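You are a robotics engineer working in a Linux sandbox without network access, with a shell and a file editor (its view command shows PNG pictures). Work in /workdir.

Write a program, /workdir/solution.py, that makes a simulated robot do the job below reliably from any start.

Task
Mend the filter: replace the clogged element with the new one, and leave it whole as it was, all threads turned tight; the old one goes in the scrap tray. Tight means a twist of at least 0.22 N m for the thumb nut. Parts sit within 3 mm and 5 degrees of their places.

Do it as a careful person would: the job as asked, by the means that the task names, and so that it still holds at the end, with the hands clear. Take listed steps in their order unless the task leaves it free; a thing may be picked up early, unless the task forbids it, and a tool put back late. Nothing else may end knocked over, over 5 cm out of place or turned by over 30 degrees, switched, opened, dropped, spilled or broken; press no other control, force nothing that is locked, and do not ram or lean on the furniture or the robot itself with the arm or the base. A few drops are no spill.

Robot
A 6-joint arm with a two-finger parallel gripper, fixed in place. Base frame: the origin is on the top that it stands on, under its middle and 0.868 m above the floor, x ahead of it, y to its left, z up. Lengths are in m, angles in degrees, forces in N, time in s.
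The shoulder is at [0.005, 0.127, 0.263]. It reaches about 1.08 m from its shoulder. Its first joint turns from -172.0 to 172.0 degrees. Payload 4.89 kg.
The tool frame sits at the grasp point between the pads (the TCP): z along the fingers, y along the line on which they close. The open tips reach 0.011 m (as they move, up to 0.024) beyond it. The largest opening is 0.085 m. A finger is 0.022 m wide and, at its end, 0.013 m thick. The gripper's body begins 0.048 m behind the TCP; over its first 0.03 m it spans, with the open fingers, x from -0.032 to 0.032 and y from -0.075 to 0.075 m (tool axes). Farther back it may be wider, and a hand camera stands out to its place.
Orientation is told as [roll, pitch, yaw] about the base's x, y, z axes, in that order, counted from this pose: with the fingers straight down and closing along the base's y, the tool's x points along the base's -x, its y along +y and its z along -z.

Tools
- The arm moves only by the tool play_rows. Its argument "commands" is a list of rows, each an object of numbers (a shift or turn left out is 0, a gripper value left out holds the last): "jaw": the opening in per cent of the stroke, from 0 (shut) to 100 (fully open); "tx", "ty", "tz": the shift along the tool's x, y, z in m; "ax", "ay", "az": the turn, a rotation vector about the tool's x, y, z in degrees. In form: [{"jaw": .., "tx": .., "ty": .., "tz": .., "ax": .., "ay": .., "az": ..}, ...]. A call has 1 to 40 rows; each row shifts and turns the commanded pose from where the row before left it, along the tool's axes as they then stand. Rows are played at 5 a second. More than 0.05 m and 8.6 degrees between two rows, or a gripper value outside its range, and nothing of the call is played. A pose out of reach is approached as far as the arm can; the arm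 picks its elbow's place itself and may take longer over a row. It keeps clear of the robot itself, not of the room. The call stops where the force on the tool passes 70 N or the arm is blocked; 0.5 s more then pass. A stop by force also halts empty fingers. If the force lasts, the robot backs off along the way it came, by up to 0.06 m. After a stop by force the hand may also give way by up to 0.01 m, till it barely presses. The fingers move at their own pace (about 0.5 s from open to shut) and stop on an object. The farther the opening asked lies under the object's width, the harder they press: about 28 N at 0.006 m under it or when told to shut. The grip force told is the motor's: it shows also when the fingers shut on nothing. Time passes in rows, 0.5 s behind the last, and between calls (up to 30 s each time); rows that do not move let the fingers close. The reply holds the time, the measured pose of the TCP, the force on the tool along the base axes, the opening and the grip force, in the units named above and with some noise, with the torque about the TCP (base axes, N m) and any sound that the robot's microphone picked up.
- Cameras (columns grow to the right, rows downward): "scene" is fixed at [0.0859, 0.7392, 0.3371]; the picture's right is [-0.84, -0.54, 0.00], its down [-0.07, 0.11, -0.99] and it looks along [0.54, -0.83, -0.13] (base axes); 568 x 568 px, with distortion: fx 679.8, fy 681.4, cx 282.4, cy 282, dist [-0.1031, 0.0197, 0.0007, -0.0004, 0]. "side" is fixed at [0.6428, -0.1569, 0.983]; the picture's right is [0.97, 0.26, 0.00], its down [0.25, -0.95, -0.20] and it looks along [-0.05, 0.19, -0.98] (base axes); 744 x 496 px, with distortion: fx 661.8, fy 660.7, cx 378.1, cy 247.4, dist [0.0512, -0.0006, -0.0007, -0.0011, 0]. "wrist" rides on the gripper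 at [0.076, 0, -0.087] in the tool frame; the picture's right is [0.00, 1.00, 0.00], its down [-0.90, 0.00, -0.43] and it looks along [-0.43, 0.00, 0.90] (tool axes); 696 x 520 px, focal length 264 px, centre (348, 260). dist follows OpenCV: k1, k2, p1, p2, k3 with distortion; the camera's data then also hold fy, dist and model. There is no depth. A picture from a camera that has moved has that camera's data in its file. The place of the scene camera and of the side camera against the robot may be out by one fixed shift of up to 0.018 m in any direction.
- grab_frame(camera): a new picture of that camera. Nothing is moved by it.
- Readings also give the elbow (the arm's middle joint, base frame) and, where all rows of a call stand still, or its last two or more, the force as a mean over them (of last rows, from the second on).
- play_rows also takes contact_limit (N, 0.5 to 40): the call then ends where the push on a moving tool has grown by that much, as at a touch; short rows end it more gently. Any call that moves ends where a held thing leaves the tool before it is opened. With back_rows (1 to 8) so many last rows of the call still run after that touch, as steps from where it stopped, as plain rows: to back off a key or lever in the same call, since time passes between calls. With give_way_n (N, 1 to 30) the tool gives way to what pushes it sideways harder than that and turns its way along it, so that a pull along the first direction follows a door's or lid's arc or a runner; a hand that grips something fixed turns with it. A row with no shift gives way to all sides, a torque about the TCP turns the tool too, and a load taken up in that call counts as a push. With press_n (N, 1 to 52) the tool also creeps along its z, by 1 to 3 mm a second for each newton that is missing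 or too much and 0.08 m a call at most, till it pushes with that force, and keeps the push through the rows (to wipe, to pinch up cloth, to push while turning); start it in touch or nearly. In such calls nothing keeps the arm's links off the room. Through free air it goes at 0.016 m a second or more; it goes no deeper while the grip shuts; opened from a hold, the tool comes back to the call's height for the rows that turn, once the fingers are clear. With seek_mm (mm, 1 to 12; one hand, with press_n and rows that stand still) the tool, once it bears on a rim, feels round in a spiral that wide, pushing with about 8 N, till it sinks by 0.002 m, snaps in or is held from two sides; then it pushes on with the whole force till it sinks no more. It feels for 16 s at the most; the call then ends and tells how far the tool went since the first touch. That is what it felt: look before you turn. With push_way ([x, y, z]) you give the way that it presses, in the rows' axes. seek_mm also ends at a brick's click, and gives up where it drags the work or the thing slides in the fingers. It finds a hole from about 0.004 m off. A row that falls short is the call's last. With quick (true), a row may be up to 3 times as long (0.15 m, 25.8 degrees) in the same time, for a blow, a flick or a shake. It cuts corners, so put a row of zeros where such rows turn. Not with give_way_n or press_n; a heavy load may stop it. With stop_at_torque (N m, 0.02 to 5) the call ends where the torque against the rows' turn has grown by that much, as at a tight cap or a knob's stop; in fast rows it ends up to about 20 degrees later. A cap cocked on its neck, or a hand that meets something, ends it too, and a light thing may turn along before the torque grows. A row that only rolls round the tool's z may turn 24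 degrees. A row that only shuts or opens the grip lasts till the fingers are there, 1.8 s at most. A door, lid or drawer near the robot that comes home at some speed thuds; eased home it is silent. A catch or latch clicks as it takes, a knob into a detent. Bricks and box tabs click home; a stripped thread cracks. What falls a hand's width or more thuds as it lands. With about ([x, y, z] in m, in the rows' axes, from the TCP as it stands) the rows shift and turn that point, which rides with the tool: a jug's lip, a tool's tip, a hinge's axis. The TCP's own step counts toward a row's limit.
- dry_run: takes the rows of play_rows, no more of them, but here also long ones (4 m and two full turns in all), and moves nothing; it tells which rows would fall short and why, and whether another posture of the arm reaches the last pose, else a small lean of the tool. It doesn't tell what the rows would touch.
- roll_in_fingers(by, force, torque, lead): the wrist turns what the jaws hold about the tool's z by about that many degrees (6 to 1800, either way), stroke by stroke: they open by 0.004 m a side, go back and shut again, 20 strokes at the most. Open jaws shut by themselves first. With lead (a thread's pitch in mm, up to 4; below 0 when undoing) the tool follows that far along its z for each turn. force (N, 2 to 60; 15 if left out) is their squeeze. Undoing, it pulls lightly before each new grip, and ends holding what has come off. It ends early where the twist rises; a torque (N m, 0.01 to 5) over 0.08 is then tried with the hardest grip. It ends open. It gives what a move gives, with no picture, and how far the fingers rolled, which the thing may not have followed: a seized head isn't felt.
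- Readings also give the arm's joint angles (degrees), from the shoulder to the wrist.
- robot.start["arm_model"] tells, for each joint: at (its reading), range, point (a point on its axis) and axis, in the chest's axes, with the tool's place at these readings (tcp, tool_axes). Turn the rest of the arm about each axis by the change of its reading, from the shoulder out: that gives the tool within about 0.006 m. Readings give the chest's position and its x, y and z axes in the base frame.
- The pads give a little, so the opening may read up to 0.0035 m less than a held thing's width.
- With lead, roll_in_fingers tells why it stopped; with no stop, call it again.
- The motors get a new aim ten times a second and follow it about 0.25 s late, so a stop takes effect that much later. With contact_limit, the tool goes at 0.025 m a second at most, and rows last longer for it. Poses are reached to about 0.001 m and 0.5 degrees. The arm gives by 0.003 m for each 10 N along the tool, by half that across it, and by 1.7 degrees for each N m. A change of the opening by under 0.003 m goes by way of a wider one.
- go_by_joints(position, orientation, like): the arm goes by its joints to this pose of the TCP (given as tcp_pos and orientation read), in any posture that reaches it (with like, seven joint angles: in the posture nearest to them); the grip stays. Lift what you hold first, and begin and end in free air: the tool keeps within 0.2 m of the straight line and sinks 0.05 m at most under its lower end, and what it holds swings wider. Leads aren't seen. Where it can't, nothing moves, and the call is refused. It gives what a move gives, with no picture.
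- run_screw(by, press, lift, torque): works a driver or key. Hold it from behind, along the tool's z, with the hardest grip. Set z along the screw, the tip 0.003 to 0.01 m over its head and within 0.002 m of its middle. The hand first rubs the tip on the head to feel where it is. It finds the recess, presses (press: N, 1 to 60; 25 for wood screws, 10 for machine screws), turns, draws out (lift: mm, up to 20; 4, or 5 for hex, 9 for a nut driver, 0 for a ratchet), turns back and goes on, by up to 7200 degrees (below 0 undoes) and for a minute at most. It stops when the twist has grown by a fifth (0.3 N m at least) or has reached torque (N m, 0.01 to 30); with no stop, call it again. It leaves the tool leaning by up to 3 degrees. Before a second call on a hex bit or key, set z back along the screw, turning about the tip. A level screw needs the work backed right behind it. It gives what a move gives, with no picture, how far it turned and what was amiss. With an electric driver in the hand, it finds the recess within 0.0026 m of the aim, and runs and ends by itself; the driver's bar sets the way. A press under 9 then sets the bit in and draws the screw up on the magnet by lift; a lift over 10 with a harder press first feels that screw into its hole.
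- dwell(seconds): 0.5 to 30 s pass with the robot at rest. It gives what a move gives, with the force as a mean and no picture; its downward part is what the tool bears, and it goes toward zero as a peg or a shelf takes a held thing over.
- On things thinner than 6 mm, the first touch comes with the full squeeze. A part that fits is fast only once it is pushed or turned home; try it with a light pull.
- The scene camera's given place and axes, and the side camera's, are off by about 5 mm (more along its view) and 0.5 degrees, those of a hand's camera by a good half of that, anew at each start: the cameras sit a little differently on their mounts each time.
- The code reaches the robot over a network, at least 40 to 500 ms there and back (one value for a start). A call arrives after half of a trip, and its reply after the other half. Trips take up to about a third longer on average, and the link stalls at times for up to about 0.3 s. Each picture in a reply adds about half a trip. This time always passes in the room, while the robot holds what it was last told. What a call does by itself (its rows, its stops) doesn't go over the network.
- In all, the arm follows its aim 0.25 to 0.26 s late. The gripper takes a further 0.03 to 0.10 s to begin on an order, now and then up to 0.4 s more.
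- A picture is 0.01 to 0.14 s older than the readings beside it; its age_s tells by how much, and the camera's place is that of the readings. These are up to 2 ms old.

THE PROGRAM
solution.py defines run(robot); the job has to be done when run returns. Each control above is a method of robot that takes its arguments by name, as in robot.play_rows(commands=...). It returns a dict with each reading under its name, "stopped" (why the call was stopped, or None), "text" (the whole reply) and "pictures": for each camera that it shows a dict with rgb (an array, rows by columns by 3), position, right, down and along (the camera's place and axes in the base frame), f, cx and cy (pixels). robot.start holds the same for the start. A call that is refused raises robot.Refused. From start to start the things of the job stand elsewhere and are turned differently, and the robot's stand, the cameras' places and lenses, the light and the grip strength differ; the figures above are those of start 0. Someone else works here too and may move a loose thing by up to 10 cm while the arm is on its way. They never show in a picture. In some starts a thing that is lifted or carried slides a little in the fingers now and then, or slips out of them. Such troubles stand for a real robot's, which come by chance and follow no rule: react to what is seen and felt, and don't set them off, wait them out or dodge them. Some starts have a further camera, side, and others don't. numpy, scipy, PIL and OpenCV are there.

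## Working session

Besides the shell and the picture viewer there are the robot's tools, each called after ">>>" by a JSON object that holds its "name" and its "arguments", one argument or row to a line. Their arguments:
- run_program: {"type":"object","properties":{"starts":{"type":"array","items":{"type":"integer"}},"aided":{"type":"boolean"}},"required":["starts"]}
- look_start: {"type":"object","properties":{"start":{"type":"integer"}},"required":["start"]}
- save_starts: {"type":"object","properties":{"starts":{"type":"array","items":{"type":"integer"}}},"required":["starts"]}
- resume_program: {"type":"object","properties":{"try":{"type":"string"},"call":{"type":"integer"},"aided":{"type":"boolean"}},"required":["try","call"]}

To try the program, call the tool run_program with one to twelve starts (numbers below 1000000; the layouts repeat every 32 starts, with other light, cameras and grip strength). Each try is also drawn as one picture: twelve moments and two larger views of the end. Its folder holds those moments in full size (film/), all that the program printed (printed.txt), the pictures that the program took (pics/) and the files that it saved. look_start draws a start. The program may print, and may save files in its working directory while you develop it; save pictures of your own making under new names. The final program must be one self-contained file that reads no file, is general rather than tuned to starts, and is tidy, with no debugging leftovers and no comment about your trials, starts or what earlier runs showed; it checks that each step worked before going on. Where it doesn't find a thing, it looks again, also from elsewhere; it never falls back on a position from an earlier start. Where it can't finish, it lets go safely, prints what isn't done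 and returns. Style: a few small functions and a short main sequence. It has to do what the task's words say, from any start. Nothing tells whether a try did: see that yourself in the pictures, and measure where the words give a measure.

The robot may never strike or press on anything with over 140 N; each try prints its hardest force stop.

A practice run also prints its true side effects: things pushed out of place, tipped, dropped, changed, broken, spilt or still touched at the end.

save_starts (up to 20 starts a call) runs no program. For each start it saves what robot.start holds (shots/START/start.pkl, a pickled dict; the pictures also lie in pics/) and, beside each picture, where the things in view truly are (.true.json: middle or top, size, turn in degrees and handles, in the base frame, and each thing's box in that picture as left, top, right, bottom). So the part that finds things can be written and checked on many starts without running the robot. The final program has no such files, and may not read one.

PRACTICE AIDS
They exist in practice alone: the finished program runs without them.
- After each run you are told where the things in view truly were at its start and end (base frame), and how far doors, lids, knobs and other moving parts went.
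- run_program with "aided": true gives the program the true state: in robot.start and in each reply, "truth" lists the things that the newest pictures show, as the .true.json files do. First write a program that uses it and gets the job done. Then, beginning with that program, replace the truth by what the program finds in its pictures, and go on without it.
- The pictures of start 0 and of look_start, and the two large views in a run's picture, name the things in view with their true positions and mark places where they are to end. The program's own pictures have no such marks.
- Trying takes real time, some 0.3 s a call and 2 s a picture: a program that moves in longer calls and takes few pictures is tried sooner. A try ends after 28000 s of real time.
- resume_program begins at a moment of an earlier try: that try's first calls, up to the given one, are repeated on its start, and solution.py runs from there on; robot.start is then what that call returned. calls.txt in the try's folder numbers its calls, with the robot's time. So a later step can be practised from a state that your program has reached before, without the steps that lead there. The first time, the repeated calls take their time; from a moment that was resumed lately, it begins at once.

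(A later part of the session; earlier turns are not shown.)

```bash
cd /workdir; cat > dev/show.sh <<'E'
#!/bin/bash
grep -v '^dict' $1/printed.txt | sed 's/orientation/o/; s/finger_gap/gap/; s/play_rows//; s/tcp_pos/p/; s/the force on the tool changed by as much as was asked.*/CONTACT/; s/grip_force/gf/; s/mean force/mf/' | cut -c1-${2:-260}
E
chmod +x dev/show.sh; dev/show.sh runs/007_start25 | grep -v 'TRUTH [gh][01]'
```

```text
 {} 4 | time: 258.7 ; p: [0.4694, 0.0356, 0.1591] ; o: [0.3, 0.2, -0.3] ; force: [0.8, -0.1, 0.5] ; ft_torque: [0.03, 0.0, -0.01] ; gap: 0.0689 ; gf: 0.1 ; heard: thud
 {} 6 | time: 260.9 ; p: [0.4708, 0.036, 0.0512] ; o: [0.2, 0.5, -0.2] ; force: [0.2, 0.2, 0.6] ; ft_torque: [-0.01, 0.05, 0.0] ; gap: 0.0689 ; gf: 0.2
 {} 2 | time: 262.4 ; p: [0.4709, 0.036, 0.0517] ; o: [0.1, 0.4, -0.2] ; force: [-0.6, 0.2, 2.8] ; mf: [-0.24, 0.16, 2.2] ; ft_torque: [-0.04, 0.01, 0.0] ; gap: 0.0399 ; gf: 35.7
 {} 7 | time: 264.4 ; p: [0.4711, 0.0379, 0.1816] ; o: [0.2, 0.4, -0.2] ; force: [0.3, 0.3, -0.2] ; ft_torque: [-0.02, 0.04, -0.03] ; gap: 0.0399 ; gf: 35.2
 {} 7 | time: 266.5 ; p: [0.5999, 0.0874, 0.1792] ; o: [0.2, 0.4, -0.2] ; force: [-0.6, 1.0, -1.4] ; ft_torque: [0.0, -0.01, 0.02] ; gap: 0.0399 ; gf: 34.9
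   TRUTH g2 [('element', [0.599, 0.087, 0.156], 147.0, 0, [0.129, 0.183]), ('filter bowl', [0.678, -0.021, 0.033], -180.0, 0, [0.0, 0.066]), ('thumb nut', [0.521, -0.031, 0.011], 180.0, 0, [0.0, 0.021]), ('clogged element', [0.6, 0.085, 0.067], 174.0, 0, [0.04
 {'contact_limit': 5} 20 | time: 269.3 ; p: [0.6003, 0.0853, 0.1451] ; o: [0.1, 0.1, -0.3] ; force: [0.7, 0.3, -0.1] ; ft_torque: [0.0, -0.04, -0.03] ; gap: 0.0399 ; gf: 35.1 ; stopped in row 9: CONTACT
   TRUTH g3 [('element', [0.6, 0.086, 0.121], 146.0, 0, [0.094, 0.148]), ('filter bowl', [0.678, -0.021, 0.033], -180.0, 0, [0.0, 0.066]), ('thumb nut', [0.521, -0.031, 0.011], 180.0, 0, [0.0, 0.021]), ('clogged element', [0.6, 0.085, 0.067], 173.0, 0, [0.04, 
 {} 2 | time: 270.8 ; p: [0.6, 0.0861, 0.1447] ; o: [0.1, 0.1, -0.3] ; force: [-0.2, -0.7, -0.7] ; mf: [0.11, 0.05, 0.05] ; ft_torque: [-0.02, -0.03, 0.0] ; gap: 0.068 ; gf: 0.2
 {} 3 | time: 272.1 ; p: [0.6012, 0.0866, 0.2] ; o: [0.1, 0.1, -0.3] ; force: [0.2, 0.6, -0.8] ; ft_torque: [-0.03, 0.03, -0.06] ; gap: 0.068 ; gf: 0.1
   TRUTH g4 [('element', [0.6, 0.086, 0.121], 146.0, 0, [0.094, 0.148]), ('filter bowl', [0.678, -0.021, 0.033], -180.0, 0, [0.0, 0.066]), ('thumb nut', [0.521, -0.031, 0.011], 180.0, 0, [0.0, 0.021]), ('clogged element', [0.6, 0.085, 0.067], 173.0, 0, [0.04, 
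 {} 4 | time: 273.9 ; p: [0.6779, -0.02, 0.2008] ; o: [0.1, 0.2, -0.4] ; force: [0.0, 0.3, -0.1] ; ft_torque: [0.02, -0.04, -0.01] ; gap: 0.0846 ; gf: 0.1
 {} 7 | time: 276.0 ; p: [0.6761, -0.0197, 0.0628] ; o: [0.1, 0.2, -0.3] ; force: [0.9, 0.4, -0.3] ; ft_torque: [0.02, 0.01, -0.02] ; gap: 0.0846 ; gf: 0.1
 {} 2 | time: 277.7 ; p: [0.6764, -0.0197, 0.0629] ; o: [0.0, 0.1, -0.3] ; force: [0.5, -0.5, 0.7] ; mf: [-0.04, 0.13, 0.46] ; ft_torque: [-0.01, 0.01, 0.01] ; gap: 0.0539 ; gf: 35.4
 {} 7 | time: 279.7 ; p: [0.6767, -0.0197, 0.1893] ; o: [0.1, 0.1, -0.3] ; force: [0.5, 0.3, -0.6] ; ft_torque: [-0.02, 0.02, 0.01] ; gap: 0.0539 ; gf: 35.5
 {} 7 | time: 281.8 ; p: [0.6027, 0.086, 0.1929] ; o: [-0.4, -0.8, -0.3] ; force: [4.9, -3.4, 5.0] ; ft_torque: [-0.26, -0.37, -0.02] ; gap: 0.0539 ; gf: 35.6
   TRUTH h2 [('element', [0.584, 0.09, 0.128], -167.0, 39, [0.09, 0.165]), ('filter bowl', [0.613, 0.085, 0.167], -179.0, 39, [0.124, 0.21]), ('thumb nut', [0.521, -0.031, 0.011], 180.0, 0, [0.0, 0.021]), ('clogged element', [0.6, 0.084, 0.067], -173.0, 0, [0.
 {'contact_limit': 5} 20 | time: 283.1 ; p: [0.6011, 0.086, 0.1919] ; o: [0.1, -0.4, -0.2] ; force: [-0.2, -0.4, -0.7] ; ft_torque: [0.02, -0.01, -0.03] ; gap: 0.0539 ; gf: 35.2 ; heard: thud ; stopped in row 2: CONTACT
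   TRUTH h3 [('element', [0.5, 0.074, 0.02], -100.0, 90, [-0.006, 0.046]), ('filter bowl', [0.612, 0.086, 0.165], -180.0, 39, [0.122, 0.209]), ('thumb nut', [0.521, -0.031, 0.011], 180.0, 0, [0.0, 0.021]), ('clogged element', [0.6, 0.084, 0.067], -173.0, 0, [0
 {} 2 | time: 284.7 ; p: [0.6007, 0.0867, 0.1907] ; o: [0.2, 0.0, -0.3] ; force: [0.1, -0.1, 0.2] ; mf: [-0.13, -0.12, -0.03] ; ft_torque: [0.04, 0.02, -0.02] ; gap: 0.0852 ; gf: 0.1 ; heard: thud
 {} 1 | time: 285.5 ; p: [0.6012, 0.0861, 0.1999] ; o: [0.2, 0.0, -0.3] ; force: [-0.1, 0.2, 0.6] ; ft_torque: [0.02, -0.03, -0.01] ; gap: 0.0852 ; gf: 0.1
   TRUTH h4 [('element', [0.5, 0.074, 0.02], -100.0, 90, [-0.006, 0.046]), ('filter bowl', [0.702, 0.189, 0.028], -122.0, 90, [-0.009, 0.065]), ('thumb nut', [0.521, -0.031, 0.011], 180.0, 0, [0.0, 0.021]), ('clogged element', [0.6, 0.084, 0.067], -173.0, 0, [
 {} 4 | time: 287.2 ; p: [0.5204, -0.0303, 0.1983] ; o: [0.4, -0.2, -0.2] ; force: [-0.4, 0.3, -0.1] ; ft_torque: [-0.01, 0.0, 0.01] ; gap: 0.0552 ; gf: 0.1 ; heard: thud, thud, thud
 {} 9 | time: 289.7 ; p: [0.5194, -0.0298, 0.0272] ; o: [0.3, 0.1, -0.3] ; force: [-0.1, -0.2, 0.4] ; ft_torque: [0.01, -0.01, -0.03] ; gap: 0.0552 ; gf: 0.0
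 {} 2 | time: 291.4 ; p: [0.5194, -0.0299, 0.0273] ; o: [0.3, 0.0, -0.3] ; force: [0.4, 0.3, 0.8] ; mf: [0.21, 0.04, -0.07] ; ft_torque: [0.04, 0.0, 0.0] ; gap: 0.0335 ; gf: 35.4
 {} 7 | time: 293.5 ; p: [0.5197, -0.0299, 0.1609] ; o: [0.3, 0.0, -0.3] ; force: [0.1, 0.1, 0.4] ; ft_torque: [0.01, 0.0, 0.0] ; gap: 0.0335 ; gf: 35.7
 {} 8 | time: 295.7 ; p: [0.6009, 0.0862, 0.1596] ; o: [0.3, 0.1, -0.3] ; force: [-0.5, -0.3, -0.3] ; ft_torque: [0.01, -0.04, -0.01] ; gap: 0.0335 ; gf: 36.1
   TRUTH i2 [('element', [0.5, 0.074, 0.02], -100.0, 90, [-0.006, 0.046]), ('filter bowl', [0.55, 0.356, -0.84], 63.0, 90, [-0.877, -0.803]), ('thumb nut', [0.6, 0.086, 0.144], 180.0, 3, [0.133, 0.156]), ('clogged element', [0.6, 0.084, 0.067], -173.0, 0, [0.0
 {'contact_limit': 4} 15 | time: 299.1 ; p: [0.5995, 0.0842, 0.1404] ; o: [0.3, 0.0, -0.3] ; force: [0.3, -4.3, 0.6] ; ft_torque: [0.03, -0.08, 0.01] ; gap: 0.0335 ; gf: 34.8 ; stopped in row 12: CONTACT
   TRUTH i3 [('element', [0.5, 0.074, 0.02], -100.0, 90, [-0.006, 0.046]), ('filter bowl', [0.55, 0.356, -0.84], 63.0, 90, [-0.877, -0.803]), ('thumb nut', [0.6, 0.085, 0.124], 180.0, 0, [0.113, 0.135]), ('clogged element', [0.6, 0.084, 0.067], -173.0, 0, [0.0
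roll_in_fingers {'by': 1800, 'lead': 1.25, 'force': 20, 'torque': 0.33} 0 | time: 359.6 ; p: [0.6007, 0.0844, 0.137] ; o: [0.3, 0.6, -159.6] ; force: [1.0, 0.9, -0.4] ; mf: [0.05, -0.07, -0.19] ; ft_torque: [-0.01, 0.0, -0.01] ; gap: 0.0493 ; gf: 0.0 ; fingers
   TRUTH j0 [('element', [0.5, 0.074, 0.02], -100.0, 90, [-0.006, 0.046]), ('filter bowl', [0.55, 0.356, -0.84], 63.0, 90, [-0.877, -0.803]), ('thumb nut', [0.6, 0.085, 0.12], -159.0, 0, [0.11, 0.131]), ('clogged element', [0.6, 0.084, 0.067], -173.0, 0, [0.04
roll_in_fingers {'by': 1800, 'lead': 1.25, 'force': 20, 'torque': 0.33} 0 | time: 418.5 ; p: [0.6012, 0.085, 0.1371] ; o: [0.1, 0.1, -159.7] ; force: [0.2, 0.0, 0.7] ; mf: [-0.07, -0.14, -0.4] ; ft_torque: [-0.04, 0.02, 0.01] ; gap: 0.0493 ; gf: 0.0 ; fingers 
   TRUTH j1 [('element', [0.5, 0.074, 0.02], -100.0, 90, [-0.006, 0.046]), ('filter bowl', [0.55, 0.356, -0.84], 63.0, 90, [-0.877, -0.803]), ('thumb nut', [0.6, 0.085, 0.117], 20.0, 0, [0.107, 0.128]), ('clogged element', [0.6, 0.084, 0.067], -173.0, 0, [0.04
roll_in_fingers {'by': 1800, 'lead': 1.25, 'force': 20, 'torque': 0.33} 0 | time: 458.4 ; p: [0.6008, 0.0845, 0.1371] ; o: [0.6, -0.5, -5.3] ; force: [-0.2, -0.7, -0.1] ; mf: [-0.16, 0.15, 0.18] ; ft_torque: [-0.01, 0.01, -0.03] ; gap: 0.0494 ; gf: 0.1 ; finge
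   TRUTH j2 [('element', [0.5, 0.074, 0.02], -100.0, 90, [-0.006, 0.046]), ('filter bowl', [0.55, 0.356, -0.84], 63.0, 90, [-0.877, -0.803]), ('thumb nut', [0.6, 0.085, 0.116], 179.0, 0, [0.106, 0.127]), ('clogged element', [0.6, 0.084, 0.067], -173.0, 0, [0.0
 {} 4 | time: 460.1 ; p: [0.5997, 0.0855, 0.1991] ; o: [0.6, -0.5, -5.3] ; force: [0.0, 0.7, 0.2] ; ft_torque: [-0.01, 0.0, 0.0] ; gap: 0.0494 ; gf: 0.1
   TRUTH k [('element', [0.5, 0.074, 0.02], -100.0, 90, [-0.006, 0.046]), ('filter bowl', [0.55, 0.356, -0.84], 63.0, 90, [-0.877, -0.803]), ('thumb nut', [0.6, 0.085, 0.116], 179.0, 0, [0.106, 0.127]), ('clogged element', [0.6, 0.084, 0.067], -173.0, 0, [0.04
```

```bash
cd /workdir; sed -n '68,72p;80,90p' runs/006_start25/calls.txt; wc -l runs/006_start25/calls.txt
```

```text
68 253.5 s play_rows
69 253.7 s grab_frame
70 256.6 s play_rows
71 256.8 s grab_frame
72 257.1 s grab_frame
80 267.1 s grab_frame
81 268.7 s play_rows
82 268.9 s grab_frame
83 270.4 s play_rows
84 270.6 s grab_frame
84 runs/006_start25/calls.txt
```

```bash
cd /workdir; cat > dev/aid1.py <<'E'
import numpy as np, cv2, pickle, time
from scipy.spatial.transform import Rotation as Rot
R0 = np.diag([-1., 1., -1.]); UP = np.array([0, 0, 1.])
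NAMES = ('thumb nut', 'filter bowl', 'element', 'clogged element')
def rot_of(r): return Rot.from_euler('xyz', r['orientation'], degrees=True).as_matrix() @ R0
def down(yaw, lean=0): return Rot.from_euler('xyz', [0, -lean, yaw], degrees=True).as_matrix() @ R0
def az(p): return np.degrees(np.arctan2(p[1], p[0] - 0.06))
def at(p, z): return np.array([p[0], p[1], z])
def lean_for(p):
    r = np.sqrt((p[0] - 0.06) ** 2 + p[1] ** 2 - 0.134 ** 2)
    for l in range(0, 60, 2):
        s, c = np.sin(np.radians(l)), np.cos(np.radians(l))
        if np.hypot(r - 0.242 * s - 0.1 * c, p[2] + 0.242 * c - 0.1 * s - 0.263) < 0.795: break
    return l
class Lost(Exception): pass
class Arm:
    def __init__(s, robot):
        s.r = robot; s.last = robot.start; s.n = 0; s.T = {}
        if 'tcp_pos' not in s.last: s.last = robot.dwell(seconds=0.5)
        s.sync(); s.note(robot.start)
    def sync(s): s.cp, s.cR = s.p, s.R
    @property
    def p(s): return np.array(s.last['tcp_pos'])
    @property
    def R(s): return rot_of(s.last)
    def note(s, r):
        for t in r.get('truth', []):
            o = s.T.get(t['name'])
            if t['name'] == 'scrap tray' and 'centre' not in t: t = dict(t, centre=t['top'])
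            if 'centre' not in t: continue
            if o and (np.abs(np.subtract(o['centre'], t['centre'])).max() > 0.0015 or o.get('tilt') != t.get('tilt')):
                print('      MOVED', t['name'], t['centre'], 'yaw', t.get('yaw'), 'tilt', t.get('tilt'), 'in tool mm', np.round(s.R.T @ (np.array(t['centre']) - s.p) * 1000, 1))
            s.T[t['name']] = t
    def call(s, name, **k):
        r = s.last = getattr(s.r, name)(**k)
        print(name[:4], {a: b for a, b in k.items() if a != 'commands'} or '', len(k.get('commands', [])), r['time'], r['tcp_pos'], r['orientation'], 'F', r.get('mean force', r['force']), 'T', r['ft_torque'], r['finger_gap'], r['grip_force'], r.get('heard', ''), r.get('fingers rolled', ''), (r['stopped'] or '')[:110])
        s.note(r)
        return r
    def go(s, p, R=None, step=0.04, jaw=None, **k):
        p0, Ra = s.cp, s.cR; p = np.array(p, float); R = Ra if R is None else R
        rv = Rot.from_matrix(Ra.T @ R).as_rotvec()
        n = int(max(1, np.ceil(np.linalg.norm(p - p0) / step), np.ceil(np.degrees(np.linalg.norm(rv)) / 8)))
        rows = []
        for i in range(n):
            d = (Ra @ Rot.from_rotvec(rv * i / n).as_matrix()).T @ (p - p0) / n
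            rows.append(dict(zip(['tx', 'ty', 'tz', 'ax', 'ay', 'az'], map(float, [*d, *np.degrees(rv / n)]))))
        if jaw is not None: rows[0]['jaw'] = jaw
        s.call('play_rows', commands=rows, **k)
        s.cp, s.cR = p, R
        if s.last['stopped']:
            u = (p - p0) / np.linalg.norm(p - p0); s.cp = p0 + u * (u @ (s.p - p0))
            if 'changed by as much' not in s.last['stopped']: s.sync(); raise Lost(s.last['stopped'])
        else:
            s.cp = s.cp + 0.3 * (s.p - s.cp)
            s.cR = s.cR @ Rot.from_rotvec(0.3 * Rot.from_matrix(s.cR.T @ s.R).as_rotvec()).as_matrix()
        return s.last
    def roll(s, deg, tz=0, jaw=None, **k):
        n = int(np.ceil(abs(deg) / 24)) or 1
        s.call('play_rows', commands=[{'az': deg / n, 'tz': tz / n}] * n, **k)
        if s.last['stopped']: s.sync()
        else: s.cR = s.cR @ Rot.from_euler('z', deg, degrees=True).as_matrix(); s.cp = s.cp + s.cR[:, 2] * tz
    def jaw(s, v): return s.call('play_rows', commands=[{'jaw': v}, {}])
    def snap(s, name, cam='wrist'):
        r = s.r.grab_frame(camera=cam); s.note(r)
        s.n += 1
        pickle.dump(dict(pic=r['pictures'][cam], truth=r.get('truth'), last={k: v for k, v in s.last.items() if k not in ('pictures', 'truth')}), open(f's{s.n:02d}_{name}.pkl', 'wb'))
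    def pos(s, name): return np.array(s.T[name]['centre'])
E
cat > dev/p5.py <<'E'
H = {'thumb nut': 0.021, 'filter bowl': 0.066, 'element': 0.054, 'clogged element': 0.054}
G = {'thumb nut': 0.027, 'filter bowl': 0.060, 'element': 0.050, 'clogged element': 0.050}
OPEN = {'thumb nut': 65, 'filter bowl': 95, 'element': 75, 'clogged element': 75}
def pick(a, name, c):
    for k in range(3):
        q = a.pos(name); foot = q[2] - H[name] / 2
        l = lean_for(at(q, 0.2)); yaw = az(q)
        d = q - c
        if 0.02 < np.hypot(*d[:2]) < 0.14:
            t = (np.degrees(np.arctan2(-d[1], -d[0])) - yaw + 90) % 180 - 90
            if l < 6: yaw, l = yaw + t, 0
        R = down(yaw, l)
        a.go(at(a.cp, max(a.cp[2], 0.17)))
        a.go(at(q, max(0.17, foot + G[name] + 0.05)), R, jaw=OPEN[name]); a.snap('hover_' + name.split()[-1])
        if np.linalg.norm(a.pos(name) - q) > 0.003: continue
        a.go(at(q, foot + G[name] + 0.04), step=0.02); a.snap('near_' + name.split()[-1])
        if np.linalg.norm(a.pos(name) - q) > 0.003: continue
        a.go(at(q, foot + G[name]), step=0.005, contact_limit=6)
        a.jaw(0)
        if a.last['finger_gap'] > 0.03: return
        a.jaw(OPEN[name])
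    raise Lost('no pick')
def carry(a, name, q, foot, R=None):
    z = 0.13 + G[name]
    a.go(at(a.cp, z), step=0.02)
    a.go(at(q, z), R, step=0.025)
    if foot + G[name] + 0.012 < z - 0.05 and foot < 0.02: a.go(at(q, foot + G[name] + 0.015), step=0.02)
    a.snap('held_' + name.split()[-1])
    off = a.pos(name) - a.p
    if foot > 0.02: a.go(a.cp + at(q - a.pos(name), 0))
    a.go(at(a.cp, foot + G[name] - 0.006), step=0.004, contact_limit=4)
    print('   foot now', a.T[name]['foot_top_z'], 'want', foot)
def leave(a, name):
    a.jaw(OPEN[name]); a.go(at(a.cp, 0.18), step=0.025)
def run(robot):
    a = Arm(robot)
    try: job(a)
    except Lost as e:
        print('LOST', e); a.call('dwell', seconds=2); a.snap('lost'); a.go(at(a.cp, 0.25), jaw=100); a.snap('lost'); a.snap('lost_scene', 'scene')
def job(a):
    c = at(a.pos('thumb nut'), 0); y = np.radians(a.T['thumb nut']['yaw'])
    F = Rot.from_euler('z', y).as_matrix()
    a.go(at(c, 0.30), down(az(c), lean_for(at(c, 0.3)))); a.snap('over')
    for t, z in ((0, 0.2), (-85, 0.15), (0, 0.15), (85, 0.15)):
        a.go(at(c, z), down(az(c) + t), jaw=100); a.snap('cal')
    a.go(at(c, 0.15), down(az(c)), jaw=65)
    a.go(at(c, 0.133), step=0.01)
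    a.roll(150 - a.last['joint angles'][-1])
    for i in range(10):
        a.jaw(0); a.roll(-300, -0.00104)
        if i >= 6:
            z0 = a.cp.copy()
            a.go(a.cp + 0.008 * UP, step=0.002, contact_limit=6)
            if not a.last['stopped']: break
            a.go(z0)
        a.jaw(55); a.roll(300)
    a.go(at(c, 0.16), step=0.01)
    a.roll(-a.last['joint angles'][-1])
    taken = [a.pos('element')]
    def spot():
        C = [c + F @ [x, y, 0] for x, y in ((0.11, 0.06), (-0.11, 0.11), (0.11, -0.03), (0.2, 0.06), (0.2, -0.03), (-0.2, 0.11))]
        C = [q for q in C if lean_for(at(q, 0.2)) == 0]
        q = max(C, key=lambda q: min(0.09, *[np.hypot(*(q - t)[:2]) for t in taken])); taken.append(q); return q
    carry(a, 'thumb nut', spot(), 0); leave(a, 'thumb nut')
    pick(a, 'filter bowl', c); carry(a, 'filter bowl', spot(), 0); leave(a, 'filter bowl')
    pick(a, 'clogged element', c); carry(a, 'clogged element', a.pos('scrap tray'), 0.004); leave(a, 'clogged element')
    pick(a, 'element', c); carry(a, 'element', c, 0.04); leave(a, 'element')
    pick(a, 'filter bowl', c); carry(a, 'filter bowl', c, 0.04); leave(a, 'filter bowl')
    pick(a, 'thumb nut', c); carry(a, 'thumb nut', c, 0.1135)
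    a.jaw(55); a.go(at(c, 0.139), down(az(c)))
    a.roll(-150 - a.last['joint angles'][-1])
    for i in range(6):
        a.jaw(0); a.roll(300, 0.00104, stop_at_torque=0.15)
        if a.last['stopped']: break
        a.jaw(55); a.roll(-300)
    a.jaw(55); a.roll(-a.last['joint angles'][-1])
    for i in range(2):
        if a.call('roll_in_fingers', by=900, lead=1.25, force=20, torque=0.33)['stopped']: break
    a.sync(); a.go(at(c, 0.2)); a.snap('end')
E
cat dev/aid1.py dev/p5.py > solution.py
```

```text
(no output)
```

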